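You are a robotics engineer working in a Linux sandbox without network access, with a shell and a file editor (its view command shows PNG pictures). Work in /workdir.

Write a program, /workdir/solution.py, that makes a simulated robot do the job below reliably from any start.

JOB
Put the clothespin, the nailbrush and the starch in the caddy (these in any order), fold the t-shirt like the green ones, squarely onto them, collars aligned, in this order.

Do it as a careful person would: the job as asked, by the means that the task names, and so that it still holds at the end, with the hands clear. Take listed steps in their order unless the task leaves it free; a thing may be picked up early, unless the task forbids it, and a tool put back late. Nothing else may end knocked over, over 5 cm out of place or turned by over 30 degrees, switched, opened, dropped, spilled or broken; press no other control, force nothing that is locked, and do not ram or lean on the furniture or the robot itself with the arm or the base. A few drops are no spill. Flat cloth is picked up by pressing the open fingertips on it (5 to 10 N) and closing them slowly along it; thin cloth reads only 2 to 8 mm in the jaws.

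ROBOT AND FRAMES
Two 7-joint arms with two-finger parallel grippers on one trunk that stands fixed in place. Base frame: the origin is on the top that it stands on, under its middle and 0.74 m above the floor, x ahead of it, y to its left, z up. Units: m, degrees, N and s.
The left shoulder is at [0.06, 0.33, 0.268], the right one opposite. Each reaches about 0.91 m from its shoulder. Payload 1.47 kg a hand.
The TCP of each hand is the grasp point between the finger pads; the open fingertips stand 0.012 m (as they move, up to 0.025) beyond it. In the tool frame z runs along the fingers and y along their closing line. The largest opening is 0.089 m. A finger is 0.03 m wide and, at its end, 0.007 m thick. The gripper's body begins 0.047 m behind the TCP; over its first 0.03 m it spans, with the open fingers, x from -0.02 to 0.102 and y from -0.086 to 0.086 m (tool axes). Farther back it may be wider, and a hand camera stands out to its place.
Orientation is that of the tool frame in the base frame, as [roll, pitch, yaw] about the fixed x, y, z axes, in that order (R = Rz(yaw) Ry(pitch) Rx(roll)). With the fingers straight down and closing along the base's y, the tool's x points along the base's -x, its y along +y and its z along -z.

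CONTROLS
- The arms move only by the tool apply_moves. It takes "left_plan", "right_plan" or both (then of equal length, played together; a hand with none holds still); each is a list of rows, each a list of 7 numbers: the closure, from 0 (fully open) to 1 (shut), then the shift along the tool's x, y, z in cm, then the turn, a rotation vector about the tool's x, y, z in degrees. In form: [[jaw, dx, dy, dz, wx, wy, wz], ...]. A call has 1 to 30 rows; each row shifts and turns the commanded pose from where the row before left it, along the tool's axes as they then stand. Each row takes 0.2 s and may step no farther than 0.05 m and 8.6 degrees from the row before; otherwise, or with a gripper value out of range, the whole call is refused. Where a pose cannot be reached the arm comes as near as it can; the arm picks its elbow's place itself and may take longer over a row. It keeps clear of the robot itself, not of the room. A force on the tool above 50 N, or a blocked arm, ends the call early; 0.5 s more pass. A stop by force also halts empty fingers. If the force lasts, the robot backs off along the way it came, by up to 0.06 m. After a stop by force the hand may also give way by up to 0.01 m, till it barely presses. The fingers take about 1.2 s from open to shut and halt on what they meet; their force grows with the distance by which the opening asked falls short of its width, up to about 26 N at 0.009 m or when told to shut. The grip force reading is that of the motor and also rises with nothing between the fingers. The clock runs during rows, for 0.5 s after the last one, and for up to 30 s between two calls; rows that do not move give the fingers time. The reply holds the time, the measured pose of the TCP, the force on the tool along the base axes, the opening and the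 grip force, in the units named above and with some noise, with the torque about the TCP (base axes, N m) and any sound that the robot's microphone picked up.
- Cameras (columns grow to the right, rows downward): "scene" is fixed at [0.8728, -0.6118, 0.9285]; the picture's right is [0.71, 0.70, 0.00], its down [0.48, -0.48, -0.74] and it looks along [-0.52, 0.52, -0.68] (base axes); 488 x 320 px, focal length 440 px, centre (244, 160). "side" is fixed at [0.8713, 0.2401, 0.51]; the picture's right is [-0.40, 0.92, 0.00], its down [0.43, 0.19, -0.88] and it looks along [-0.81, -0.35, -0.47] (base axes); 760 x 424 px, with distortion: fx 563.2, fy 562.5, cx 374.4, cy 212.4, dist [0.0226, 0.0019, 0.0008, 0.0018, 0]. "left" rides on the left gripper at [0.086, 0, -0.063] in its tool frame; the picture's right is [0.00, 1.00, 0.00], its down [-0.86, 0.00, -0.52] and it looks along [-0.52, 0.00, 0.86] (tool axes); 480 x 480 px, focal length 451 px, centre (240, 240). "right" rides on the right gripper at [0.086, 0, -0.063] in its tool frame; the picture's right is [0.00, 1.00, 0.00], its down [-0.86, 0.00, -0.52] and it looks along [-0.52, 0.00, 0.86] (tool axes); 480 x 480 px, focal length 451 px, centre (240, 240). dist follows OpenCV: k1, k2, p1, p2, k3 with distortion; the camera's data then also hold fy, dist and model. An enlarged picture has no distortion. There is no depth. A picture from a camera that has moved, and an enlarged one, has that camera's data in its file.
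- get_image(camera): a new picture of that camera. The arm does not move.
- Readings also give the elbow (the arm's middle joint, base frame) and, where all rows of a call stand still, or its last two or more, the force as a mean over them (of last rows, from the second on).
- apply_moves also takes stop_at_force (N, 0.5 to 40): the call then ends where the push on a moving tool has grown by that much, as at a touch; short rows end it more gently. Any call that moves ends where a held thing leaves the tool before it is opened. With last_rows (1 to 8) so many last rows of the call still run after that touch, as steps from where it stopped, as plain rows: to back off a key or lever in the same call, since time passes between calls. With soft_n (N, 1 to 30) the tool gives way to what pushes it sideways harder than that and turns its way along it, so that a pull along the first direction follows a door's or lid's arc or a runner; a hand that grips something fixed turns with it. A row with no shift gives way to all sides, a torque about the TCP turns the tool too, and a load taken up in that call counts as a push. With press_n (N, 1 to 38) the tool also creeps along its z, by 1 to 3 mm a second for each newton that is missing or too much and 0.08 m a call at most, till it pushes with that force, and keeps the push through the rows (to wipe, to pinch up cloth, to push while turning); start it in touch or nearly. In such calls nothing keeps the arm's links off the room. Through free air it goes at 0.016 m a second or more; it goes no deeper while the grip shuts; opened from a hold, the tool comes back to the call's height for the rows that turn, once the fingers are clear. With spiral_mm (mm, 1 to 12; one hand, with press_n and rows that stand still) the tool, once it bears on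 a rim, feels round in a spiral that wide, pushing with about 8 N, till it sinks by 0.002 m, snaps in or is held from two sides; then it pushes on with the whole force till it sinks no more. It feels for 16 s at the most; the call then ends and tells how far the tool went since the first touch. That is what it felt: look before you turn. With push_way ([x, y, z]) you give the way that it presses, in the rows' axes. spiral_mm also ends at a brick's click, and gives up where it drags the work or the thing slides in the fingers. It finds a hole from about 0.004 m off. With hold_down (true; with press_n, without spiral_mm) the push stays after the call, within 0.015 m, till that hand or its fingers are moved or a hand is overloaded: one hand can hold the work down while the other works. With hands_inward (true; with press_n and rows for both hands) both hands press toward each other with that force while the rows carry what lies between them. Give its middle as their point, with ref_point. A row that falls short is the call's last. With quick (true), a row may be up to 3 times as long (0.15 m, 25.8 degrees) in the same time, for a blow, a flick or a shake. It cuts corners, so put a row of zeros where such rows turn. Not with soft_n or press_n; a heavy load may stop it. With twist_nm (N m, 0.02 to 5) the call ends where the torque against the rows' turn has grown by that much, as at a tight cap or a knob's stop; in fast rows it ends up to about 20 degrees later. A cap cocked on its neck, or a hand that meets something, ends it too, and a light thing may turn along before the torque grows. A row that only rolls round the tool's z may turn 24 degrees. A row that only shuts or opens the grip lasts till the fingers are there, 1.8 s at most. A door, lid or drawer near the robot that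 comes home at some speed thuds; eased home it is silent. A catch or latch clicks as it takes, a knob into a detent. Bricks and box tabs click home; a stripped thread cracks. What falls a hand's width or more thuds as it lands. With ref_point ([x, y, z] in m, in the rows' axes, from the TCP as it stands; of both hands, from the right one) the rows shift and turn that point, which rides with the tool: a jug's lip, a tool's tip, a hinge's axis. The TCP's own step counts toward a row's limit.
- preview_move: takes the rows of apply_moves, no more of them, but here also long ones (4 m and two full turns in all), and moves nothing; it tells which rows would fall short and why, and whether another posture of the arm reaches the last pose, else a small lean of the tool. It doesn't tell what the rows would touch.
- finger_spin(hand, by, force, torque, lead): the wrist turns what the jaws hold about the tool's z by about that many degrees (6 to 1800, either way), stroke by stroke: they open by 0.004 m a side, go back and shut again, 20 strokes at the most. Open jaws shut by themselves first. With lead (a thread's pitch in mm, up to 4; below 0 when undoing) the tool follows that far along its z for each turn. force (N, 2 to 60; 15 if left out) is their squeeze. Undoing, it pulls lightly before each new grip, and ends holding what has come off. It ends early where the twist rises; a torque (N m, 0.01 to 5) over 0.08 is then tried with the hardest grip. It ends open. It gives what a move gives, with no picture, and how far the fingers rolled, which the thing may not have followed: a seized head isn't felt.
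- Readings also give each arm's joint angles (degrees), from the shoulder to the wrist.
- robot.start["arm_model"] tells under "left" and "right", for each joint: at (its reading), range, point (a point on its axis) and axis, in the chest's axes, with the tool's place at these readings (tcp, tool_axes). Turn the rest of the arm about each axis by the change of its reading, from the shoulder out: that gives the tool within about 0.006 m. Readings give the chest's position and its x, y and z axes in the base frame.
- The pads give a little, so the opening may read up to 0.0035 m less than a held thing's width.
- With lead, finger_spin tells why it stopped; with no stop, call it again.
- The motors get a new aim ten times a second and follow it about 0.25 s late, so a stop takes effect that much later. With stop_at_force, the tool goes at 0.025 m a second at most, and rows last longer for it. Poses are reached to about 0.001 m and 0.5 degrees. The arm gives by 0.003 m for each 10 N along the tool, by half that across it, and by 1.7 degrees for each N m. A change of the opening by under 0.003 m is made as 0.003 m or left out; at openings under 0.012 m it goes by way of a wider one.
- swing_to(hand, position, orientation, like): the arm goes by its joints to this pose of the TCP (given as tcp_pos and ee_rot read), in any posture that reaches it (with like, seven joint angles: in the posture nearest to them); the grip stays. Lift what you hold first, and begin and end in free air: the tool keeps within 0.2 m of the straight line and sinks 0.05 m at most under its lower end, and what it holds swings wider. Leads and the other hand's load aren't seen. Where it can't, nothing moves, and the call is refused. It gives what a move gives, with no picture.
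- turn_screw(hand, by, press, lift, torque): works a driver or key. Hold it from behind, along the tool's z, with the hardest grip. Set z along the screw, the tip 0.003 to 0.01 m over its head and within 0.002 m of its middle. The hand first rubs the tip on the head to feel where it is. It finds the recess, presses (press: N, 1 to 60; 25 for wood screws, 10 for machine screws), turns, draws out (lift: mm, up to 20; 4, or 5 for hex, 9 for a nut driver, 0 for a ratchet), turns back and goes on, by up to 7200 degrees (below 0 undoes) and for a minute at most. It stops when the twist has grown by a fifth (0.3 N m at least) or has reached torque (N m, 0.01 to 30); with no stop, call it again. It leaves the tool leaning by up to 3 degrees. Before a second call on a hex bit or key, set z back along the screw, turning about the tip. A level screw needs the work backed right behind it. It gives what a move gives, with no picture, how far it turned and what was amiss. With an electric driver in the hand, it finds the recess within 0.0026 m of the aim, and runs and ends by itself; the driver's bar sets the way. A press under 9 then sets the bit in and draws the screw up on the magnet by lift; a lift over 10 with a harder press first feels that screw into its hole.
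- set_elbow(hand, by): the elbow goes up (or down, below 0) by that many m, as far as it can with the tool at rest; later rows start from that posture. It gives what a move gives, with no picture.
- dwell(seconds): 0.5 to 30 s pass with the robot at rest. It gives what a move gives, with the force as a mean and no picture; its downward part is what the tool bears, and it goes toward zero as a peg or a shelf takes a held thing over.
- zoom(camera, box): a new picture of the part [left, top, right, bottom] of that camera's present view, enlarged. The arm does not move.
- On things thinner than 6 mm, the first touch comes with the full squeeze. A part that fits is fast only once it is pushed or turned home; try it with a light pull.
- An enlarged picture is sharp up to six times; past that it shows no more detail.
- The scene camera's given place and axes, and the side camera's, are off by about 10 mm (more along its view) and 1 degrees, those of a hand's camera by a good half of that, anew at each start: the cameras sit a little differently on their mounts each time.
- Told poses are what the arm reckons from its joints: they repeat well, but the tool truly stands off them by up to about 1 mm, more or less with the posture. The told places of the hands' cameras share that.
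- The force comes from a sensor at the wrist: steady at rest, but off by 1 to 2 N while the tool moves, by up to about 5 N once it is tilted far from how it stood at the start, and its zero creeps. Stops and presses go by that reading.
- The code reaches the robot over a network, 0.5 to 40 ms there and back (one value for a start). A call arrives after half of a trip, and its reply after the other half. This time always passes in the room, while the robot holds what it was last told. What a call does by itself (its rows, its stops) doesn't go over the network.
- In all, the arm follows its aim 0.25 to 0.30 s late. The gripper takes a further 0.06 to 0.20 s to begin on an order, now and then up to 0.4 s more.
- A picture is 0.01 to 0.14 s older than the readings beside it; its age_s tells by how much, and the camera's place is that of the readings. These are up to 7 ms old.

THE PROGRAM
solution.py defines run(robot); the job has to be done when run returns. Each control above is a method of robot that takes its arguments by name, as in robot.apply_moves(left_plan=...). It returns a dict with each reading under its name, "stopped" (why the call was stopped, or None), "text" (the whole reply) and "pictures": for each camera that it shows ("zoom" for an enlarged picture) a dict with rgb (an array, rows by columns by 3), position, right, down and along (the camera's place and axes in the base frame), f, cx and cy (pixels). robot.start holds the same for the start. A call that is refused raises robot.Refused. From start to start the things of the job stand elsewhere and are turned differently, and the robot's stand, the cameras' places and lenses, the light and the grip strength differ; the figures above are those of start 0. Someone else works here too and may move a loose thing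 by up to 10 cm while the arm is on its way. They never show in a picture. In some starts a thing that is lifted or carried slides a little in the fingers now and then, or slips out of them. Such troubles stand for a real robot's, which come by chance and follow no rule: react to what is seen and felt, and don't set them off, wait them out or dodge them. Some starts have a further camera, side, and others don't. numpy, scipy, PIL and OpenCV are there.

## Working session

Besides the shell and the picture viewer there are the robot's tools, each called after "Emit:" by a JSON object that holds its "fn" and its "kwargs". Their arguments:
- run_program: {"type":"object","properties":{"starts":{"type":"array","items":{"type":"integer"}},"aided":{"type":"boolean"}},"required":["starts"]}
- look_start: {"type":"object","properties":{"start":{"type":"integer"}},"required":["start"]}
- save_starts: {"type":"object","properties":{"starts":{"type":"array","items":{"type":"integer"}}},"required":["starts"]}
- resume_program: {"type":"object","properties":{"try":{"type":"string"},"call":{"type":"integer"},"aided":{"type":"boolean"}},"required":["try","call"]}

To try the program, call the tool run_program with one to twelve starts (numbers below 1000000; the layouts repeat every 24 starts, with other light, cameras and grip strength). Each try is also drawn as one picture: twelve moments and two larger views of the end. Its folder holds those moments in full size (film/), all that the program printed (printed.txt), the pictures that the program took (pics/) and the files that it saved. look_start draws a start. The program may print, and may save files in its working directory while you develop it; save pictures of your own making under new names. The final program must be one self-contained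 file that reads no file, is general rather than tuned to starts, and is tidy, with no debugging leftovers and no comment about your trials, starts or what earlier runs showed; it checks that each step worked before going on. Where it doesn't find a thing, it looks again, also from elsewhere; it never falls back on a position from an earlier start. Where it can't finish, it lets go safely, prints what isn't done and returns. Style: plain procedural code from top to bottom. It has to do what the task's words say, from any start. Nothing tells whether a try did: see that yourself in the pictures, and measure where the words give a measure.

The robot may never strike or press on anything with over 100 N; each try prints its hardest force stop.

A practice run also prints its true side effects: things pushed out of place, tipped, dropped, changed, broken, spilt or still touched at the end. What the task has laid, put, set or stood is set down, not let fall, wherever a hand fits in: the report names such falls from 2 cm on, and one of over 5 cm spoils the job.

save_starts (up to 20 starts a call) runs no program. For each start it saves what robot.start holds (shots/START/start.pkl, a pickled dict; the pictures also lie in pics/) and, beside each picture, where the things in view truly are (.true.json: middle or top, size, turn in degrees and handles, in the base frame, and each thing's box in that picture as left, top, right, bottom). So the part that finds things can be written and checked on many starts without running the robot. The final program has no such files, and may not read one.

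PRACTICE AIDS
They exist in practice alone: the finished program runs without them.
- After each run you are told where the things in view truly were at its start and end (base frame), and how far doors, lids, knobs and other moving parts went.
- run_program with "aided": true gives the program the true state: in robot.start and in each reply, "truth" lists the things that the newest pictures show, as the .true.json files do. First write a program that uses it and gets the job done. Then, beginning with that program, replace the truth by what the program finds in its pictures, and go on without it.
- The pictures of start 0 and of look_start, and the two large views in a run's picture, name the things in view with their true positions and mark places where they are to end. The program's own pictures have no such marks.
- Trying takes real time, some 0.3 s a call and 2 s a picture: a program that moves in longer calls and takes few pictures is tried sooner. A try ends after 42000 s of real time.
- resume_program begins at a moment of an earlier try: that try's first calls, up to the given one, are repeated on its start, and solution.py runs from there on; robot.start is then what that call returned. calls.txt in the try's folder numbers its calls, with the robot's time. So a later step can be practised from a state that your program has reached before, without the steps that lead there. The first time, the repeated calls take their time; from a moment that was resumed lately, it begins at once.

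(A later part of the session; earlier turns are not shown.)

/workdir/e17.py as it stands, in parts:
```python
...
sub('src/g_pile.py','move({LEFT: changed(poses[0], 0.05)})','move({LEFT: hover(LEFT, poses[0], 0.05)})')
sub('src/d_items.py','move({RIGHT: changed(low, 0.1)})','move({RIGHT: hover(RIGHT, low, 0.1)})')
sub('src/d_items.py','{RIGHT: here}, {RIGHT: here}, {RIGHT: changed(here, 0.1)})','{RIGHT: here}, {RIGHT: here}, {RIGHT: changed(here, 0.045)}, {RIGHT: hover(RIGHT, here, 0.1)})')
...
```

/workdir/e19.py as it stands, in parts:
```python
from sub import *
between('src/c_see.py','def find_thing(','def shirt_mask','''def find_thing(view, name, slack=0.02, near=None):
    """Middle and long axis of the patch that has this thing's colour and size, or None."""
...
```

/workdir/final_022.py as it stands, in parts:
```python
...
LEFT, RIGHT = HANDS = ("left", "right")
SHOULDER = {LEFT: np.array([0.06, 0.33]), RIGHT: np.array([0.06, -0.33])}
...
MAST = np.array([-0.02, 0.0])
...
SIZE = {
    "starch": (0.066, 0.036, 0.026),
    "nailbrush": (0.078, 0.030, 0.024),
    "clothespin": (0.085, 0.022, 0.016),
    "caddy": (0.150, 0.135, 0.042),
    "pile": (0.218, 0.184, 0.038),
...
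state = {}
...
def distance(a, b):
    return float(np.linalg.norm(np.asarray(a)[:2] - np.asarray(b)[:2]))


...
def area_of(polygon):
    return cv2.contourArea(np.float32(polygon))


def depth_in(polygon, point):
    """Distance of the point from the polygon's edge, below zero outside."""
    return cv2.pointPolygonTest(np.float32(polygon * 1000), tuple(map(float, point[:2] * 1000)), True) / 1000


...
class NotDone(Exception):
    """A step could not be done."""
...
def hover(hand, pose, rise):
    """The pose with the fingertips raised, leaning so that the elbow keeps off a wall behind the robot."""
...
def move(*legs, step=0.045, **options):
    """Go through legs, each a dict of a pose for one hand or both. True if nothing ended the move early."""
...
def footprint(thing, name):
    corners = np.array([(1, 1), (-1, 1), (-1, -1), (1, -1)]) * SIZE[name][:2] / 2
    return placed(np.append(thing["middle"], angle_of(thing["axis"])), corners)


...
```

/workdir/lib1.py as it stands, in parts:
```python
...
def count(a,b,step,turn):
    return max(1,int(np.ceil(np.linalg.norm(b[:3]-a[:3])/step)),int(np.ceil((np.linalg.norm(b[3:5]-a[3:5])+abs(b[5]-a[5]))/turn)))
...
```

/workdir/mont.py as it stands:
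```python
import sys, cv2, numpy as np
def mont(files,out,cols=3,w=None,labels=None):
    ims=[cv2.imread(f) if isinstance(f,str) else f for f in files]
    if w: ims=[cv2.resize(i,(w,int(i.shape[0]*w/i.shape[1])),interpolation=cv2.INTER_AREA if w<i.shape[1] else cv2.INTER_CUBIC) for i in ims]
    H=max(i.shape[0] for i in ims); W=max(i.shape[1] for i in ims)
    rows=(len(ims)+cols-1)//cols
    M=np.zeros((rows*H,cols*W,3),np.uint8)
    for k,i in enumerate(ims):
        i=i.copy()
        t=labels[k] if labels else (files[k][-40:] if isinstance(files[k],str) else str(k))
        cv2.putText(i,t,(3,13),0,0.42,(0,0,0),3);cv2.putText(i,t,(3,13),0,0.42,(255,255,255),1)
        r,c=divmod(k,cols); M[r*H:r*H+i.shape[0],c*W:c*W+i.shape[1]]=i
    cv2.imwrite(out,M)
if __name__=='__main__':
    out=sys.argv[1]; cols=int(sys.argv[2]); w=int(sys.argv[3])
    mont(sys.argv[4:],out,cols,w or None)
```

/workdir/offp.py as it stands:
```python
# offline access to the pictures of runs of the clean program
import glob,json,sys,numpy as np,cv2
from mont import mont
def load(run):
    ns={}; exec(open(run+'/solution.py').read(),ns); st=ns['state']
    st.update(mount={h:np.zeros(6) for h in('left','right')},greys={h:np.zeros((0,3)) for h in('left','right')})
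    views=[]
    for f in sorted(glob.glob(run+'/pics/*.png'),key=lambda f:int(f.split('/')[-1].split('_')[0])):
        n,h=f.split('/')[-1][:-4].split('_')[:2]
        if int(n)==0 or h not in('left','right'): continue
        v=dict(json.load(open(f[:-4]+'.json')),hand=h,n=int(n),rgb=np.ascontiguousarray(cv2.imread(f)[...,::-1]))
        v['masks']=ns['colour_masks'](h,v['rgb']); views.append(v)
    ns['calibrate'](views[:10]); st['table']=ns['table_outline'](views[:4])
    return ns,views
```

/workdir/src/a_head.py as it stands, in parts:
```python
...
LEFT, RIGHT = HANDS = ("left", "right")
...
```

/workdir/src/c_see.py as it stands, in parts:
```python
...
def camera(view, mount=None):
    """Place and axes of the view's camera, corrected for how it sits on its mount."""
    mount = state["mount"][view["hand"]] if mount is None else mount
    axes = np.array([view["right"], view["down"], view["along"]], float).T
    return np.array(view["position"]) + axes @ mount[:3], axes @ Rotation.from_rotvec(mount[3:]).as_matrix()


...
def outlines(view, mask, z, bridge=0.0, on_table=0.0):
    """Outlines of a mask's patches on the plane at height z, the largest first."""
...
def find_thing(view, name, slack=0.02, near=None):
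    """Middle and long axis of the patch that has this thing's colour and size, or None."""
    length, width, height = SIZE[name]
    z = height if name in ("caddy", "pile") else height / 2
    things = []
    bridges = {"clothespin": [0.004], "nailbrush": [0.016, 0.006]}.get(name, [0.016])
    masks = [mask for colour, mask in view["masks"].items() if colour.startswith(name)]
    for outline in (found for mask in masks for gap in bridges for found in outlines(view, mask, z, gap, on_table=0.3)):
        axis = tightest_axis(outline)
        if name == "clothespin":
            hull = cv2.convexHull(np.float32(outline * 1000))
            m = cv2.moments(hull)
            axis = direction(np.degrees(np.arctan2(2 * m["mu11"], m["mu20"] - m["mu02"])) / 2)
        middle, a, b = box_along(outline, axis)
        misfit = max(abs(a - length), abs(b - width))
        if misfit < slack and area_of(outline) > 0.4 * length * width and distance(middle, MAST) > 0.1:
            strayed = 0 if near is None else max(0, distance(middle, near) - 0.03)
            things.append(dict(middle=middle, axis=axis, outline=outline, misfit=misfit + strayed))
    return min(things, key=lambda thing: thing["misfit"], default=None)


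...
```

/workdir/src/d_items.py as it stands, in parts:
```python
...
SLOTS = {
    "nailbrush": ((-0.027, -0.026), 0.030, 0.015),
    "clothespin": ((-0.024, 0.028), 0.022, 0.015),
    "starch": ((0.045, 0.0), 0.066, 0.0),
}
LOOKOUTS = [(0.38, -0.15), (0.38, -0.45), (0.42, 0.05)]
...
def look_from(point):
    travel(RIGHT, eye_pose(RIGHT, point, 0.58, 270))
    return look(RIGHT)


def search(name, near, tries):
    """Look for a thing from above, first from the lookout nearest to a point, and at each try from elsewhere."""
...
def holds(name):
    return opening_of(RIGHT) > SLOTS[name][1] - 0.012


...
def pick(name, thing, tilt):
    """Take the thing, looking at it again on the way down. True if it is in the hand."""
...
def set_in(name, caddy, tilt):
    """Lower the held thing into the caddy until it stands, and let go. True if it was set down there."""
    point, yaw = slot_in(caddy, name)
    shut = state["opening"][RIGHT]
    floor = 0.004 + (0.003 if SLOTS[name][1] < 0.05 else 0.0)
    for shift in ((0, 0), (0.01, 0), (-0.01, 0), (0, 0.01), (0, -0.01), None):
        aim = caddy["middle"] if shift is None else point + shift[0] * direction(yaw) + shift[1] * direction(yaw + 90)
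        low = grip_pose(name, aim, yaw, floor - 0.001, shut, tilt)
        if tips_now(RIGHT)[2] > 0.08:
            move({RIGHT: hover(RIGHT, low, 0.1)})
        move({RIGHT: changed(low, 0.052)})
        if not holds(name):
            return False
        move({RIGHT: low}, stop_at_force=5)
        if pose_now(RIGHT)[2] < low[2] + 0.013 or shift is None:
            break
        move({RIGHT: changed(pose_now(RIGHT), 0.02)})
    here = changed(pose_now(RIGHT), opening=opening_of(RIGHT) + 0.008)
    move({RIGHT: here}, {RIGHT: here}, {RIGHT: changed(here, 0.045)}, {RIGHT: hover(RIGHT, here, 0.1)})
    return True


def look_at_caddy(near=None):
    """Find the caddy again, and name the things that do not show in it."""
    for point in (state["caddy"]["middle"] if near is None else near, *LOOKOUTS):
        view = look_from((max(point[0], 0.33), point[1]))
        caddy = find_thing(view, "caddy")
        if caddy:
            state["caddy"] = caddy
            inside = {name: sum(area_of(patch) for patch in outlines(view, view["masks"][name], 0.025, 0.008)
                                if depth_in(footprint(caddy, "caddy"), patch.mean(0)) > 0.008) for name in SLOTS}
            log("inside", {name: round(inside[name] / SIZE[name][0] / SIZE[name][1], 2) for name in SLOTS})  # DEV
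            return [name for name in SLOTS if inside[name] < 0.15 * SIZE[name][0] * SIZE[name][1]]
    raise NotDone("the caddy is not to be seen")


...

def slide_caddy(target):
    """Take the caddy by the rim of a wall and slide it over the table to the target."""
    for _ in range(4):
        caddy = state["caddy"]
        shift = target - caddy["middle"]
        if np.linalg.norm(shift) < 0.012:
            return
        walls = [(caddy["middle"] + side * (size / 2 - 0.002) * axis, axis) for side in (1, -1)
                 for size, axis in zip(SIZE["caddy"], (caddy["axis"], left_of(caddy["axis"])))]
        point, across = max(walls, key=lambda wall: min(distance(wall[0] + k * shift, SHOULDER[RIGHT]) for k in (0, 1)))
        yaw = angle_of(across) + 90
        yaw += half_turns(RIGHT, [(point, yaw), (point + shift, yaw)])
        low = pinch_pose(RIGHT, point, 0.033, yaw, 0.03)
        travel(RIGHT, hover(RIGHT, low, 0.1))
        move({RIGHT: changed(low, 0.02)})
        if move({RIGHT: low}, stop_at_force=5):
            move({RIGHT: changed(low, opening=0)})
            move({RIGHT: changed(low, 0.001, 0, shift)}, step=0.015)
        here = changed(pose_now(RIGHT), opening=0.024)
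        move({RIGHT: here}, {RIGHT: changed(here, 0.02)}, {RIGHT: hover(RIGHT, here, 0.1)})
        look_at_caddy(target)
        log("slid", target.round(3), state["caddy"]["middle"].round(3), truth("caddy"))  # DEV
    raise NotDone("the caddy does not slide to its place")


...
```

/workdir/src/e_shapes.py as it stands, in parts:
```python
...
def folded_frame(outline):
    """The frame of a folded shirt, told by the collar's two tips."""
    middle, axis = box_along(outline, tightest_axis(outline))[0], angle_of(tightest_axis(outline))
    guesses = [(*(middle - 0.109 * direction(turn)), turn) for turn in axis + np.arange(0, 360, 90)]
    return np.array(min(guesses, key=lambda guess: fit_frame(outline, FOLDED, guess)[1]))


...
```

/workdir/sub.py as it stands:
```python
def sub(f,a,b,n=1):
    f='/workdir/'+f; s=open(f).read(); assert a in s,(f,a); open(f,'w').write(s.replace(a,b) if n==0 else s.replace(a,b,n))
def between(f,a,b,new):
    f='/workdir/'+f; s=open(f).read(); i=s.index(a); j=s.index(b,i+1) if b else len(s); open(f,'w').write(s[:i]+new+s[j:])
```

```bash
cd /workdir && cat src/f_cloth.py
```

```text
# ---------------------------------------------------------------- handling cloth

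JAWS = 0.034  # the opening for a pinch


def holding(hand):
    return state["opening"][hand] == 0 and opening_of(hand) > 0.0005


def clear_of_things(point):
    """True where the fingers have room beside the caddy, the pile and the robot."""
    obstacles = [footprint(state["caddy"], "caddy"), footprint(state["pile"], "pile"), *robot_footprints()]
    return all(depth_in(obstacle, point) < -0.03 for obstacle in obstacles)


def with_room(point, way):
    """The first point from this one on, along the way, at which the fingers have room."""
    return next(filter(clear_of_things, (point + step * way for step in np.arange(0, 0.07, 0.004))), point)


def pinch(poses, force=6, leader=None, rows=2):
    """Come down on the cloth from above, press the open fingertips on it for some rows and close them."""
    tips = [pose[:3] + TIP * fingers_of(pose) for pose in poses.values()]
    if not all(tip[2] > 0.045 or clear_of_things(tip) for tip in tips):
        raise NotDone("there is no room for the fingers")
    for hand in HANDS:
        if not holding(hand) and (hand not in poses or leader not in (hand, None)):
            park(hand)
    for hand in sorted(HANDS, key=lambda hand: hand != leader):
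        if hand in poses and not travel(hand, hover(hand, poses[hand], 0.025 if hand == leader else 0.11)):
            raise NotDone(f"the {hand} hand does not get to the cloth")
    carry(poses)
    plans = {hand + "_plan": [[closure] + [0] * 6 for closure in [1 - pose[6] / MAX_OPENING] * rows + [1]]
             for hand, pose in poses.items()}
    state["readings"] = state["robot"].apply_moves(**plans, press_n=force)
    state["opening"].update({hand: 0 for hand in poses})
    report(state["readings"], list(poses), 3)  # DEV
    if not all(map(holding, poses)):
        release(poses)
        raise NotDone("a pinch missed the cloth")


def release(hands, shift=(0, 0)):
    """Open the fingers a little and draw them back out of the cloth."""
    if not hands:
        return
    opened = {hand: changed(pose_now(hand), opening=max(0.026, opening_of(hand) + 0.018)) for hand in hands}
    back = {hand: changed(pose, 0.03, shift=shift - 0.03 * fingers_of(pose)[:2])
            for hand, pose in opened.items()}
    move(opened, back, {hand: hover(hand, pose, 0.08) for hand, pose in back.items()})


def put_down():
    """Lower what cloth the hands hold onto the working place, and let go."""
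    hands = [hand for hand in HANDS if holding(hand)]
    for hand in HANDS:
        if hand not in hands:
            move({hand: changed(pose_now(hand), 0.06, max(0.026, state["opening"][hand]))})
            park(hand)
    if hands and max(tips_now(hand)[2] for hand in hands) > 0.04:
        for along, across, z in ((0.3, 0.04, 0.45), (0.2, -0.1 if len(hands) == 1 else 0.02, 0.06)):
            shift = placed(state["work"], (along, across)) - np.mean([tips_now(hand)[:2] for hand in hands], axis=0)
            move({hand: pose_at(hand, tips_now(hand)[:2] + shift, z, pose_now(hand)[3], 0, pose_now(hand)[4:6])
                  for hand in hands})
    release(hands)


def fetch_shirt(outline):
    """Bring the shirt to the working place with the left hand, from the pile or from wherever it lies."""
    spots = [(corner + outline.mean(0)) / 2 for corner in evenly(outline, 0.02)]
    point = max(spots, key=lambda spot: depth_in(outline, spot))
    z = 0.016 + PILE_TOP * (depth_in(footprint(state["pile"], "pile"), point) > -0.03)
    with contextlib.suppress(NotDone):
        pinch({LEFT: pinch_pose(LEFT, point, z, wound(LEFT, point, 240), 0.05)}, rows=8)
        carry({LEFT: pose_at(LEFT, point, 0.45, pose_now(LEFT)[3], 0)}, step=0.07)
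    put_down()


def lean_apart(span):
    """The lean that keeps the cameras of two hands from touching when they face each other."""
    return np.clip(300 * (0.265 - span), 0, 27)


def abreast(frame, along, z, span, lean=0):
    """Poses of both shut hands side by side across a frame, their cameras turned inward."""
    return {hand: pose_at(hand, placed(frame, (along, side * span / 2)), z, frame[2] + 180 - 90 * side, 0,
                          (lean, -side * lean_apart(span)) @ axes_of(frame))
            for hand, side in zip(HANDS, (1, -1))}


def tension():
    pull = np.subtract(state["readings"]["right_ft_force"], state["readings"]["left_ft_force"])
    return pull @ unit(tips_now(LEFT) - tips_now(RIGHT)) / 2


def stretch(frame, along, z, span, most):
    """Part the hands until the cloth between them is taut. Gives the span at which it just is."""
    taut = min(tension(), 1) + 0.9
    while tension() < taut:
        if span >= most:
            return span
        span = min(span + 0.03, most)
        carry(abreast(frame, along, z, span))
    return span - 0.015


def overview():
    """A view from high above the working place, and the shirt's outline in it."""
    work = state["work"]
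    if tips_now(LEFT)[0] > tips_now(RIGHT)[0] + 0.1:
        travel(LEFT, changed(pose_now(LEFT), shift=(0, max(0, 0.25 - tips_now(LEFT)[1]))))
    park(RIGHT)
    for point in placed(work, [(0.225, 0.035), (0.225, 0.3), (0.225, -0.1)]):
        travel(LEFT, eye_pose(LEFT, point, 0.66, work[2] + 90))
        view = look(LEFT)
        outline = shirt_outline(view)
        if outline is not None and distance(outline.mean(0), point) > 0.205:  # a part may be out of the picture
            view = look_down(LEFT, outline.mean(0), 0.6)
            outline = shirt_outline(view)
        t = truth(); log("truth", t and (t["own_corners"], t["neck"], t["lies_open"], t["top_z"]))  # DEV
        if outline is not None:
            return view, outline
    raise NotDone("the t-shirt is not to be seen")


# ---------------------------------------------------------------- spreading the shirt

# The directions in which the left and the right hand's corners stick out.
CORNERS = {"far and right": (0, -135), "left and far": (135, 0), "sleeves": (55, -55)}
# The hem's way down onto the working place: along, across, turn, height and lean.
# Laid crosswise, the hem is next taken with the hands swapped, which turns the shirt over.
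HEM_WAYS = {
    "hem": [(0.505, 0, 0, 0.37, 0), (0.338, 0, 0, 0.22, 0), (0.15, 0, 0, 0.08, 5), (0.06, 0, 0, 0.03, 10),
            (0.02, 0, 0, 0.014, 10)],
    "crosswise": [(0.4, 0.07, 45, 0.46, 0), (0.25, 0.15, 90, 0.46, 0), (0.25, 0.15, 90, 0.21, 0),
                  (0.25, 0.08, 90, 0.12, 0), (0.25, 0, 90, 0.035, 5), (0.25, -0.04, 90, 0.014, 5)],
}
# The hold that follows one which has not bared the hem.
NEXT_HOLD = {None: "ends", "ends": "far and right", "far and right": "left and far", "left and far": "far and right",
             "hem": "sleeves", "sleeves": "far and right", "crosswise": "left and far"}


def trailing_cuff(view, low, way):
    """Where to pinch the end of a hanging shirt that trails on the table: the cuff lies on the print's side."""
    outline, across = shirt_outline(view), -left_of(way)
    if outline is None or ((outline - low) @ way).max() < 0.03:
        raise NotDone("no end of the shirt trails on the table")
    tail, bias = evenly(outline, 0.002), 0.6
    marks = [patch for colour in ("teal", "sun") for patch in outlines(view, view["masks"][colour], 0.004)
             if depth_in(outline, patch.mean(0)) > -0.005]
    if marks:
        mark = np.average([patch.mean(0) for patch in marks], axis=0, weights=list(map(area_of, marks)))
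        sides = (tail - mark)[np.abs((tail - mark) @ way) < 0.006] @ across
        bias = -1.3 if sides.min() + sides.max() > 0.02 else bias
    bias = V.pop("bias", bias)  # DEV
    tail = tail[(tail - low) @ way > 0.8 * min(0.1, ((tail - low) @ way).max())]
    tip = tail[np.argmax(tail @ (way + bias * across))]
    if V.pop("deep", False): tip = tail.mean(0) - 0.012 * way + 0.015 * across  # DEV
    t = truth(); log("tail", tip.round(3), bias, t and t["own_corners"])  # DEV
    return tip + 0.016 * inward_at(outline, tip)[0]


def lay_between_hands(lift, span):
    """Lift the shirt with both hands, stretch it and draw it onto the table toward the robot."""
    work = state["work"]
    carry(*lift, abreast(work, 0.39, 0.38, span), step=0.08)
    span = stretch(work, 0.39, 0.38, span, 0.5)
    log("span", span)  # DEV
    carry(*(abreast(work, along, z, min(span, most)) for along, z, most in
            ((0.33, 0.29, 0.5), (0.19, 0.17, 0.37), (0.08, 0.07, 0.32), (0.035, 0.016, 0.28))))
    release(HANDS)


def lay_by_ends(outline, corner):
    """Hang the shirt by a corner and take its other end too. If these are the cuffs, that bares the hem."""
    work, inward = state["work"], inward_at(outline, corner)[0]
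    point = corner + 0.016 * inward
    pinch({RIGHT: pinch_pose(RIGHT, point, 0.01, wound(RIGHT, point, angle_of(-inward)), JAWS)})
    top, middle, low = placed(work, [(0.26, 0.13), (0.255, 0.05), (0.245, -0.13)])
    way, yaw = unit(top - low), work[2] + 270
    carry({RIGHT: changed(pose_now(RIGHT), 0.15)}, {RIGHT: pose_at(RIGHT, top, 0.54, yaw, 0)}, step=0.1)
    carry({RIGHT: pose_at(RIGHT, middle, 0.43, yaw, 0)},
          {RIGHT: pose_at(RIGHT, low, 0.24, yaw, 0, 15 * way),
           LEFT: eye_pose(LEFT, top - 0.04 * way, 0.5, work[2] + 90)})
    point = trailing_cuff(look(LEFT), low, way)
    if distance(point, low) < 0.11:
        raise NotDone("the hands would be in each other's way")
    short = max(0, 0.175 - distance(point, low))
    carry({RIGHT: pose_at(RIGHT, low + short * unit(low - point), 0.24 - short, yaw, 0, 25 * way)})
    pinch({LEFT: pinch_pose(LEFT, point, 0.008, angle_of(point - low + 0.1 * way), JAWS)})
    lay_between_hands([{LEFT: changed(pose_now(LEFT), 0.12, shift=0.04 * way)}], min(0.31, 2 * distance(point, low)))


def pinch_both(left, right, z):
    """Pinch at two points. Gives the frame across which the hands then stand, and their span."""
    span, ahead = distance(left, right), state["work"][2]
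    taken = np.append((left + right) / 2, (angle_of(left - right) + 90 - ahead) % 360 - 180 + ahead)
    if span < 0.17 or abs(taken[2] - ahead) > 116:
        raise NotDone("the hands would be in each other's way")
    leader = None if abs(taken[2] - ahead) < 40 else LEFT if taken[2] > ahead else RIGHT  # the near hand ducks first
    pinch({LEFT: pinch_pose(LEFT, left, z, taken[2] + 90, JAWS, -lean_apart(span)),
           RIGHT: pinch_pose(RIGHT, right, z, taken[2] + 270, JAWS, -lean_apart(span))}, leader=leader)
    return taken, span


def lay_by_corners(outline, angles):
    """Take two corners where they lie. Unless they are opposite ones of the shirt, that bares the hem."""
    corners = [outermost(outline, state["work"], angle) for angle in angles]
    ways = [inward_at(outline, corner)[0] for corner in corners]
    taken, span = pinch_both(*(with_room(corner + 0.024 * way, way) for corner, way in zip(corners, ways)), 0.008)
    hung, span = np.append(placed(state["work"], (0.39, 0)), state["work"][2]), min(span, 0.31)
    lay_between_hands([abreast(taken + (hung - taken) * share, 0, z, span)
                       for share, z in ((0, 0.1), (0.3, 0.28), (0.65, 0.42), (1, 0.46))], span)


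def lay_by_hem(outline, hem, way_down):
    """Hang the shirt by the hem's corners and draw it onto the table, the collar trailing."""
    work, along = state["work"], unit(hem[1] - hem[0])
    ends = []
    for end, inward in zip(hem, (along, -along)):
        covered = distance(*hem) < 0.285 and inward_at(outline, end)[1] > 0.41
        inside = end + (0.045 if covered else 0.018) * inward + 0.02 * left_of(along)
        ends.append(with_room(last_inside(outline, inside, -left_of(along)) + 0.012 * left_of(along), inward))
    right, left = sorted(ends, key=lambda point: in_frame(work, point) @ (0.45, 1))
    taken, span = pinch_both(left, right, 0.006)
    hung = np.append(placed(work, (0.555, 0)), work[2])
    carry(*(abreast(taken + (hung - taken) * share, 0, z, span)
            for share, z in ((0, 0.08), (0.25, 0.24), (0.6, 0.4), (1, 0.46))), step=0.07)
    if span < 0.262:
        span = stretch(hung, 0, 0.46, span, 0.278)
    carry(*(abreast(np.append(placed(work, place), work[2] + turn), 0, z, span, lean)
            for *place, turn, z, lean in way_down))
    release(HANDS, -0.012 * direction(work[2] + way_down[-1][2]))


def flat_frame(outline):
    """The shirt's frame if its body lies spread out at the working place, else None, and whether all of it does."""
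    frame = fit_frame(outline, FLAT, state["work"])[0]
    body = covered_share(outline, frame, (0.035, 0.35), (-0.135, 0.135))
    collar = covered_share(outline, frame, (0.35, 0.39), (-0.07, 0.07))
    shoulders = min(covered_share(outline, frame, (0.28, 0.345), (0.11 * side, 0.165 * side)) for side in (1, -1))
    log("flat", frame.round(3), "work", state["work"].round(3), "body", round(body, 2), "collar", round(collar, 2), "shoulders", round(shoulders, 2), neck_of(outline, frame))  # DEV
    if distance(frame, state["work"]) > 0.06 or abs(frame[2] - state["work"][2]) > 15 or body < 0.92 or collar < 0.7:
        return None, False
    neck = neck_of(outline, frame)
    return toward(on_near_end(outline, frame), neck), neck is not None and body > 0.97 and shoulders > 0.85


def corner_to_hang_by(view, outline, mishaps):
    """A corner that the right hand can take, another one after repeated mishaps, or None."""
    corners = [corner for corner in free_corners(view, outline)
               if clear_of_things(corner) and distance(corner, SHOULDER[RIGHT]) < 0.71]
    return corners[mishaps // 2 % len(corners)] if corners else None


def hem_to_lay_by(view, outline, frame, crosswise):
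    """The ends of the hem as its stitches show them, or else as the way the shirt lies does, or None."""
    hem = find_hem(view, outline)
    if hem is None and crosswise:
        ends = [outermost(outline, state["work"], angle) for angle in (-135, -45)]
        return ends if 0.24 < distance(*ends) < 0.35 else None
    if hem is None and frame is not None:
        return [last_inside(outline, placed(frame, (0.06, 0.13 * side)), direction(frame[2] + 180 - 25 * side))
                for side in (1, -1)]
    return hem


def spread_shirt():
    """Lay the shirt out flat and face down at the working place. Gives its frame and outline."""
    holds, mishaps = [None], 0
    while True:
        tag(f"o{len(holds) - 1}")  # DEV
        view, outline = overview()
        crosswise = holds[-1] == "crosswise" and not mishaps
        frame, all_out = (None, False) if crosswise else flat_frame(outline)
        face_up = frame is not None and shows_print(view)
        face_up = face_up or all_out and V.pop("flip", False)  # DEV
        if all_out and not face_up:
            return frame, outline
        if state["holds left"] == 0:
            raise NotDone("the t-shirt does not come to lie flat")
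        if time.time() - state["t0"] > V["limit"]: raise SystemExit  # DEV
        state["holds left"] -= 1
        hem = hem_to_lay_by(view, outline, frame, crosswise)
        if face_up and mishaps < 2:
            hold = "crosswise"
        elif hem and holds[-2:] != ["hem", "hem"] and mishaps < 2:
            hold = "hem"
        else:
            hold = "ends" if mishaps or "ends" not in holds[-7:] else NEXT_HOLD[holds[-1]]
        tag(f"{hold.replace(' and ', '')}{len(holds) - 1}")  # DEV
        try:
            if hold in HEM_WAYS:
                lay_by_hem(outline, hem, HEM_WAYS[hold])
            elif hold in CORNERS:
                lay_by_corners(outline, CORNERS[hold])
            elif (corner := corner_to_hang_by(view, outline, mishaps)) is not None:
                lay_by_ends(outline, corner)
            else:
                fetch_shirt(outline)
                hold = None
            mishaps = 0
        except NotDone:
            mishaps += 1
            put_down()
        holds.append(hold)


# ---------------------------------------------------------------- folding

def fold_over(poses, landings, end_height, turns=(0, 0)):
    """Pinch the cloth with the hands in these poses and carry it on arcs to their landing points."""
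    with contextlib.suppress(NotDone):
        pinch(poses)
        legs = [{} for _ in range(7)]
        for hand, turn in zip(poses, turns):
            point, pose = tips_now(hand)[:2], pose_now(hand)
            way, radius = unit(landings[hand] - point), distance(point, landings[hand]) / 2
            for leg, share in zip(legs, np.linspace(0, 1, 8)[1:]):
                z = 0.008 + (end_height - 0.008) * share + 0.72 * radius * np.sin(np.pi * share)
                leg[hand] = pose_at(hand, point + radius * (1 - np.cos(np.pi * share)) * way, z, pose[3] + turn * share,
                                    0, pose[4:6] - share * (25 + pose[4:6] @ way) * way)
        carry(*legs)
    release([hand for hand in poses if state["opening"][hand] == 0])


def fold_side(outline, frame, side):
    """Fold a side of the face-down shirt in, farther at the hem, whose flap will give. Gives the new outline."""
    far, near = HANDS[::side]
    outward = side * axes_of(frame)[1]
    for _ in range(4):
        local = in_frame(frame, outline) * (1, side)
        sleeve = outline[np.argmax(local[:, 1] - (local[:, 0] < 0.22))]
        hem = last_inside(outline, placed(frame, (0.05, 0)), outward)
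        crease = 0.098 - 0.003 * side - np.clip(0.17 * (0.245 - (sleeve - frame[:2]) @ outward), 0, 0.009)
        log("side", side, "hem", in_frame(frame, hem).round(3), "sleeve", in_frame(frame, sleeve).round(3), "crease", round(crease, 3))  # DEV
        poses, landings = {}, {}
        for hand, point, line, lead in ((near, hem - 0.014 * outward, 0.082, 0.01),
                                        (far, sleeve - 0.017 * outward, crease, 0)):
            if (point - frame[:2]) @ outward > 0.103:
                point = with_room(point, -outward)
                poses[hand] = pinch_pose(hand, point, 0.006, frame[2] + 180, JAWS)
                flap = (point - frame[:2]) @ outward - line
                landings[hand] = point - 2 * flap * outward + lead * direction(frame[2])
        if not poses:
            return outline
        fold_over(poses, landings, 0.016)
        outline = overview()[1]
        if covered_share(outline, frame, (0.04, 0.36), (-0.055, 0.055)) < 0.95:
            raise NotDone("the t-shirt has slipped out of shape")
        local = in_frame(toward(frame, neck_of(outline, frame)), evenly(outline, 0.002))  # DEV
        bins = [local[np.abs(local[:, 0] - s) < 0.02, 1] for s in np.arange(0.03, 0.4, 0.04)]  # DEV
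        log("strip", toward(frame, neck_of(outline, frame)).round(3), "s", local[:, 0].min().round(3), local[:, 0].max().round(3), [(int(b.min() * 1000), int(b.max() * 1000)) for b in bins if len(b)])  # DEV
    raise NotDone("a side of the t-shirt does not stay folded in")


def fold_across(outline, frame):
    """Fold the hem's end of the strip over toward the collar. Gives the outline that it then has."""
    for _ in range(3):
        local, poses, landings = in_frame(frame, outline), {}, {}
        for hand, side in zip(HANDS, (1, -1)):
            inward = direction(-45 * side)
            point = local[np.argmin(local @ inward)] + 0.019 * inward
            poses[hand] = pinch_pose(hand, placed(frame, point), 0.008, frame[2] + 180 + 52 * side, JAWS, 15)
            landings[hand] = placed(frame, (2 * (local[:, 0].max() - 0.243) - point[0], point[1]))
            log("corner", point.round(3))  # DEV
        fold_over(poses, landings, 0.022, (35, -35))
        outline = hull_of(shirt_outline(overview()[0], 0.01))
        _, length, width = box_along(outline, direction(frame[2]))
        log("bundle", round(length, 3), round(width, 3), round(area_of(outline) / length / width, 3))  # DEV
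        if length < 0.38:
            break
    if not (0.19 < length < 0.245 and 0.157 < width < 0.21 and area_of(outline) > 0.82 * length * width):
        raise NotDone("the folded t-shirt is not of the pile's size")
    return outline


def fold_shirt():
    """Spread and fold the shirt at the working place. Gives its frame, on the spine, and its outline."""
    frame, outline = spread_shirt()
    for side in (1, -1):
        tag(f"side{(3 - side) // 2}")  # DEV
        outline = fold_side(outline, frame, side)
        neck = neck_of(outline, frame)
        if neck is None:
            raise NotDone("the collar does not show")
        frame = toward(frame, neck)
    tag("cross")  # DEV
    frame = toward(on_near_end(outline, frame), neck)
    outline = fold_across(outline, frame)
    return toward(on_near_end(outline, frame), neck), outline
```

```bash
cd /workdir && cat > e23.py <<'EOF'
from sub import *
sub('src/c_see.py','''        if misfit < slack and area_of(outline) > 0.4 * length * width and distance(middle, MAST) > 0.1:
''','''        on_table = name == "pile" or depth_in(state["table"], middle) > 0.3 * width and distance(middle, MAST) > 0.1
        if on_table and misfit < slack and area_of(outline) > 0.4 * length * width:
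''')
sub('src/c_see.py','"""Middle and long axis of the patch that has this thing\'s colour and size, or None."""','"""Middle and long axis of the patch on the table that has this thing\'s colour and size, or None."""')
between('src/d_items.py','def look_at_caddy','def slide_caddy','''def look_at_caddy(near=None, aside=0.0):
    """Find the caddy again, and name the things that do not show in it."""
    near = state["caddy"]["middle"] if near is None else near
    for point in (near, *LOOKOUTS):
        view = look_from((max(point[0], 0.33), point[1] + aside))
        caddy = find_thing(view, "caddy", near=near)
        if caddy:
            state["caddy"] = caddy
            inside = {name: sum(area_of(patch) for patch in outlines(view, view["masks"][name], 0.025, 0.008)
                                if depth_in(footprint(caddy, "caddy"), patch.mean(0)) > 0.008) for name in SLOTS}
            log("inside", {name: round(inside[name] / SIZE[name][0] / SIZE[name][1], 2) for name in SLOTS})  # DEV
            return [name for name in SLOTS if inside[name] < 0.15 * SIZE[name][0] * SIZE[name][1]]
    raise NotDone("the caddy is not to be seen")


def fill_caddy():
    """Put the things in one by one, each until it shows in the caddy."""
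    missing = look_at_caddy()
    for name in SLOTS:
        for tries in itertools.count():
            if name not in missing:
                break
            if tries == 6:
                raise NotDone(f"the {name} is not in the caddy")
            thing = search(name, state["caddy"]["middle"] + (0.1, 0), tries)
            tilt = 15 if distance(state["caddy"]["middle"], SHOULDER[RIGHT]) < 0.24 else 0
            if thing and pick(name, thing, tilt):
                set_in(name, state["caddy"], tilt)
            missing = look_at_caddy(aside=0 if thing else 0.1 * (-1) ** tries)


''')
sub('src/d_items.py','"""Lower the held thing into the caddy until it stands, and let go. True if it was set down there."""','"""Lower the held thing into the caddy until it stands, and let go."""')
sub('src/d_items.py','''        if not holds(name):
            return False
        move({RIGHT: low}, stop_at_force=5)''','''        if not holds(name):
            return
        move({RIGHT: low}, stop_at_force=5)''')
sub('src/d_items.py','''{RIGHT: hover(RIGHT, here, 0.1)})
    return True


def look_at_caddy''','''{RIGHT: hover(RIGHT, here, 0.1)})


def look_at_caddy''')
EOF
python3 e23.py && ./strip.py /tmp/new.py && diff final_022.py /tmp/new.py; cat t859.py; ls keep runs | head -80
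```

```text
undefined set()
unused set()
1465 lines; longer than 120: []
349c349
<     """Middle and long axis of the patch that has this thing's colour and size, or None."""
---
>     """Middle and long axis of the patch on the table that has this thing's colour and size, or None."""
363c363,364
<         if misfit < slack and area_of(outline) > 0.4 * length * width and distance(middle, MAST) > 0.1:
---
>         on_table = name == "pile" or depth_in(state["table"], middle) > 0.3 * width and distance(middle, MAST) > 0.1
>         if on_table and misfit < slack and area_of(outline) > 0.4 * length * width:
740c741
<     """Lower the held thing into the caddy until it stands, and let go. True if it was set down there."""
---
>     """Lower the held thing into the caddy until it stands, and let go."""
751c752
<             return False
---
>             return
758d758
<     return True
761c761
< def look_at_caddy(near=None):
---
> def look_at_caddy(near=None, aside=0.0):
763,765c763,766
<     for point in (state["caddy"]["middle"] if near is None else near, *LOOKOUTS):
<         view = look_from((max(point[0], 0.33), point[1]))
<         caddy = find_thing(view, "caddy")
---
>     near = state["caddy"]["middle"] if near is None else near
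>     for point in (near, *LOOKOUTS):
>         view = look_from((max(point[0], 0.33), point[1] + aside))
>         caddy = find_thing(view, "caddy", near=near)
775c776
<     """Put the things in one by one, each until it shows in the caddy or is gone from the table."""
---
>     """Put the things in one by one, each until it shows in the caddy."""
778d778
<         set_down = False
780,781c780
<             thing = name in missing and search(name, state["caddy"]["middle"] + (0.1, 0), tries)
<             if name not in missing or set_down and not thing:
---
>             if name not in missing:
784a784
>             thing = search(name, state["caddy"]["middle"] + (0.1, 0), tries)
786,787c786,788
<             set_down = thing and pick(name, thing, tilt) and set_in(name, state["caddy"], tilt)
<             missing = look_at_caddy()
---
>             if thing and pick(name, thing, tilt):
>                 set_in(name, state["caddy"], tilt)
>             missing = look_at_caddy(aside=0 if thing else 0.1 * (-1) ** tries)
from offp import *
ns,views=load('keep/023_start859'); globals().update(ns)
print(state['table'].round(2).tolist())
ims=[];N=[]
for v in views:
    if v['hand']=='right' and v['n']>=31 and v['position'][2]>.5:
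        c=find_thing(v,'caddy'); s=find_thing(v,'starch',.016)
        print(v['n'],np.round(v['position'],2),'caddy',c and (c['middle'].round(3),round(c['misfit'],4)),'starch',s and (s['middle'].round(3),round(s['misfit'],4)),[(o.mean(0).round(2).tolist(),np.round(box_along(o,tightest_axis(o))[1:],3).tolist()) for o in outlines(v,v['masks']['caddy'],.042,.016,.3)][:3])
        if v['n'] in(78,83,88,90,112): 
            im=v['rgb'][...,::-1].copy(); ims.append(im); N.append(str(v['n'])); m=im//3; m[v['masks']['caddy']>0]=(0,0,255); m[v['masks']['starch']>0]=(255,100,0); m[v['masks']['table']>0]=(120,120,120); ims.append(m); N.append('')
mont([cv2.resize(i,(360,360)) for i in ims],'view/a.png',4,None,N)
keep:
023_start852
023_start853
023_start854
023_start855
023_start856
023_start857
023_start858
023_start859
023_start860
023_start861
023_start862
023_start863

runs:
002_start0
003_start13
003_start2
003_start4
004_start0
004_start1
004_start11
004_start12
004_start15
004_start16
004_start19
004_start3
004_start5
004_start6
004_start7
004_start9
005_start10
005_start14
005_start17
005_start19
005_start2
005_start20
005_start21
005_start22
005_start23
005_start4
006_start116
006_start140
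006_start164
006_start188
006_start20
006_start212
006_start236
006_start260
006_start284
006_start44
006_start68
006_start92
007_start108
007_start136
007_start156
007_start188
007_start20
007_start208
007_start228
007_start260
007_start280
007_start36
007_start64
007_start92
008_start0
008_start1
008_start13
008_start15
008_start17
008_start18
008_start19
008_start2
008_start21
008_start3
008_start8
008_start9
009_start308
009_start314
009_start348
```

Emit:
{"fn": "look_start", "kwargs": {"start": 859}}

```text
time_s: 0.0
left_tcp_pos: [0.4656, 0.2609, 0.2568]
left_ee_rot: [-179.8, 0.2, 180.0]
left_ft_force: [0.0, 0.0, 0.0]
left_wrist_torque: [0.0, 0.0, 0.0]
left_opening: 0.0888
left_gripper_force: 0.1
left_joint angles: [91.1, -40.0, -65.2, 122.8, -36.4, 78.9, -139.8]
left_elbow: [0.111, 0.5001, 0.507]
right_tcp_pos: [0.3694, -0.1297, 0.331]
right_ee_rot: [180.0, 0.0, -180.0]
right_ft_force: [0.0, 0.0, 0.0]
right_wrist_torque: [0.0, 0.0, 0.0]
right_opening: 0.0888
right_gripper_force: 0.1
right_joint angles: [56.1, -22.8, -18.7, 121.1, -7.2, 80.8, -140.1]
right_elbow: [0.036, -0.3961, 0.557]
chest position: [0.0001, 0.0002, 0.2681]
chest axes: [[1.0, 0.0, 0.0], [0.0, 1.0, 0.0], [0.0, 0.0, 1.0]]
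pictures: runs/024_start859/pics/000_scene.png, runs/024_start859/pics/000_right.png, runs/024_start859/pics/000_left.png, runs/024_start859/pics/000_side.png
```

View /workdir/runs/024_start859/pics/000_scene.png

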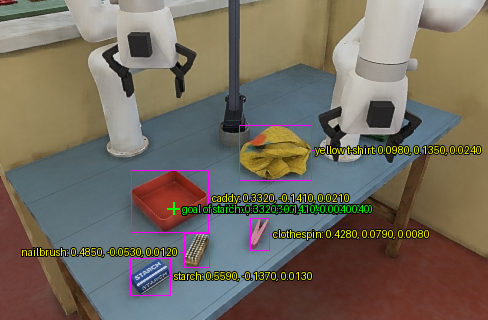

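View /workdir/runs/024_start859/pics/000_side.png

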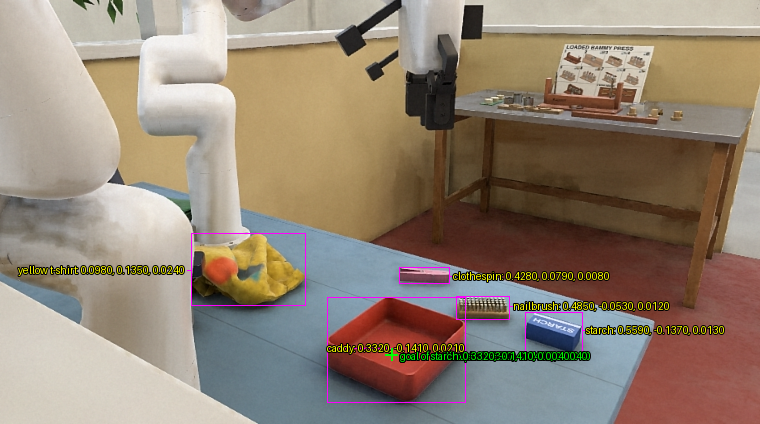

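```bash
cd /workdir && cat > t24.py <<'EOF'
from offp import *
import glob
new={}; exec(open('/tmp/new.py').read(),new)
for d in sorted(glob.glob('keep/023_*')):
    ns,views=load(d); new['state'].clear(); new['state'].update(ns['state']); diffs=[]; low={}
    for k,v in enumerate(views):
        if 4<=k<10: continue
        for name,slack in(('caddy',.02),('pile',.035),('starch',.028),('nailbrush',.028),('clothespin',.028)):
            if (name=='pile')!=(v['hand']=='left') and k>=4: continue
            a=ns['find_thing'](v,name,slack); b=new['find_thing'](v,name,slack)
            if b and name!='pile': low[name]=min(low.get(name,1),round(new['depth_in'](new['state']['table'],b['middle']),3))
            if (a is None)!=(b is None) or a and np.abs(a['middle']-b['middle']).max()>1e-6:
                diffs.append((v['n'],name,a and a['middle'].round(2).tolist(),b and b['middle'].round(2).tolist()))
    print(d,low,diffs,flush=True)
EOF
python3 t24.py
```

```text
keep/023_start852 {'caddy': 0.136, 'starch': 0.048, 'nailbrush': 0.152, 'clothespin': 0.113} []
keep/023_start853 {'caddy': 0.084, 'starch': 0.048, 'nailbrush': 0.166, 'clothespin': 0.098} [(2, 'nailbrush', [0.58, 0.83], None), (6, 'nailbrush', [0.12, -0.42], None)]
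keep/023_start854 {'caddy': 0.085, 'starch': 0.107, 'nailbrush': 0.098, 'clothespin': 0.141} [(2, 'nailbrush', [0.56, 0.83], None), (6, 'nailbrush', [0.11, -0.42], None)]
keep/023_start855 {'caddy': 0.114, 'starch': 0.023, 'nailbrush': 0.059, 'clothespin': 0.142} []
keep/023_start856 {'caddy': 0.084, 'starch': 0.135, 'nailbrush': 0.164, 'clothespin': 0.114} []
keep/023_start857 {'caddy': 0.113, 'starch': 0.046, 'nailbrush': 0.087, 'clothespin': 0.054} [(2, 'nailbrush', [0.58, 0.84], None), (6, 'nailbrush', [0.12, -0.42], None)]
keep/023_start858 {'caddy': 0.107, 'starch': 0.066, 'nailbrush': 0.107, 'clothespin': 0.179} []
keep/023_start859 {'caddy': 0.253, 'starch': 0.103, 'nailbrush': 0.065, 'clothespin': 0.084} [(78, 'caddy', [0.46, -0.39], [0.33, -0.14])]
keep/023_start860 {'caddy': 0.146, 'starch': 0.152, 'nailbrush': 0.109, 'clothespin': 0.056} []
keep/023_start861 {'caddy': 0.121, 'starch': 0.087, 'nailbrush': 0.058, 'clothespin': 0.152} []
keep/023_start862 {'caddy': 0.086, 'starch': 0.178, 'nailbrush': 0.14, 'clothespin': 0.069} []
keep/023_start863 {'caddy': 0.14, 'starch': 0.133, 'nailbrush': 0.187, 'clothespin': 0.068} []
```

```bash
cd /workdir && cat > t25.py <<'EOF'
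from offp import *
ns,views=load('keep/023_start859'); globals().update(ns)
print(state['table'].round(2).tolist())
cell=.002; corner=np.array([-.55,-.7]); W,H=800,650
acc=np.zeros((H,W,3),np.uint8)
X,Y=np.meshgrid(np.arange(H)*cell+corner[0],np.arange(W)*cell+corner[1],indexing='ij')
best=np.full((H,W),1e9)
for v in views:
    if v['position'][2]<.45: continue
    if v['n']>40: continue
    place,axes=camera(v); rays=(np.dstack([X,Y,0*X])-place)@axes
    px=np.float32(rays[...,:2]/rays[...,2:]*v['f']+(v['cx']-.5,v['cy']-.5))
    im=cv2.remap(v['rgb'],px,None,cv2.INTER_LINEAR)
    ok=(rays[...,2]>0)&(px>=0).all(2)&(px<479).all(2)&~((px[...,1]>310)&((px[...,0]<100)|(px[...,0]>380)))
    d=np.hypot(X-place[0],Y-place[1]); ok&=d<best; best[ok]=d[ok]; acc[ok]=im[ok]
P=lambda p:tuple(int(round(k)) for k in ((np.array(p)-corner)/cell)[::-1])
im=np.ascontiguousarray(acc[...,::-1])
for c,r in((MAST,.05),(SHOULDER[LEFT],.065),(SHOULDER[RIGHT],.065)): cv2.circle(im,P(c),int(r/cell),(0,255,255),1)
cv2.circle(im,P(SHOULDER[RIGHT]),int(.72/cell),(255,0,255),1);cv2.circle(im,P(SHOULDER[RIGHT]),int(.87/cell),(255,0,255),1)
cv2.circle(im,P(SHOULDER[LEFT]),int(.19/cell),(255,255,0),1)
for k in np.arange(-.5,.8,.1): cv2.putText(im,f'{k:.1f}',(2,P((k,0))[1]),0,.4,(255,255,255)); 
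for k in np.arange(-.6,.9,.1): cv2.putText(im,f'{k:.1f}',(P((0,k))[0],12),0,.4,(255,255,255))
for v in views:
    p=find_thing(v,'pile',.035)
    if p: print(v['n'],p['middle'].round(3),folded_frame(p['outline']).round(3),round(p['misfit'],3))
cv2.imwrite('view/a.png',im)
EOF
python3 t25.py
```

```text
[[0.20999999344348907, -0.6299999952316284], [0.6899999976158142, -0.15000000596046448], [0.6899999976158142, -0.07000000029802322], [0.3799999952316284, 0.25], [0.07000000029802322, 0.5600000023841858], [0.03999999910593033, 0.25999999046325684], [0.029999999329447746, -0.15000000596046448], [0.07999999821186066, -0.5099999904632568]]
25 [-0.104  0.439] [-4.10000e-02  5.28000e-01  2.34696e+02] 0.004
27 [-0.108  0.433] [-4.80000e-02  5.24000e-01  2.36637e+02] 0.003
```

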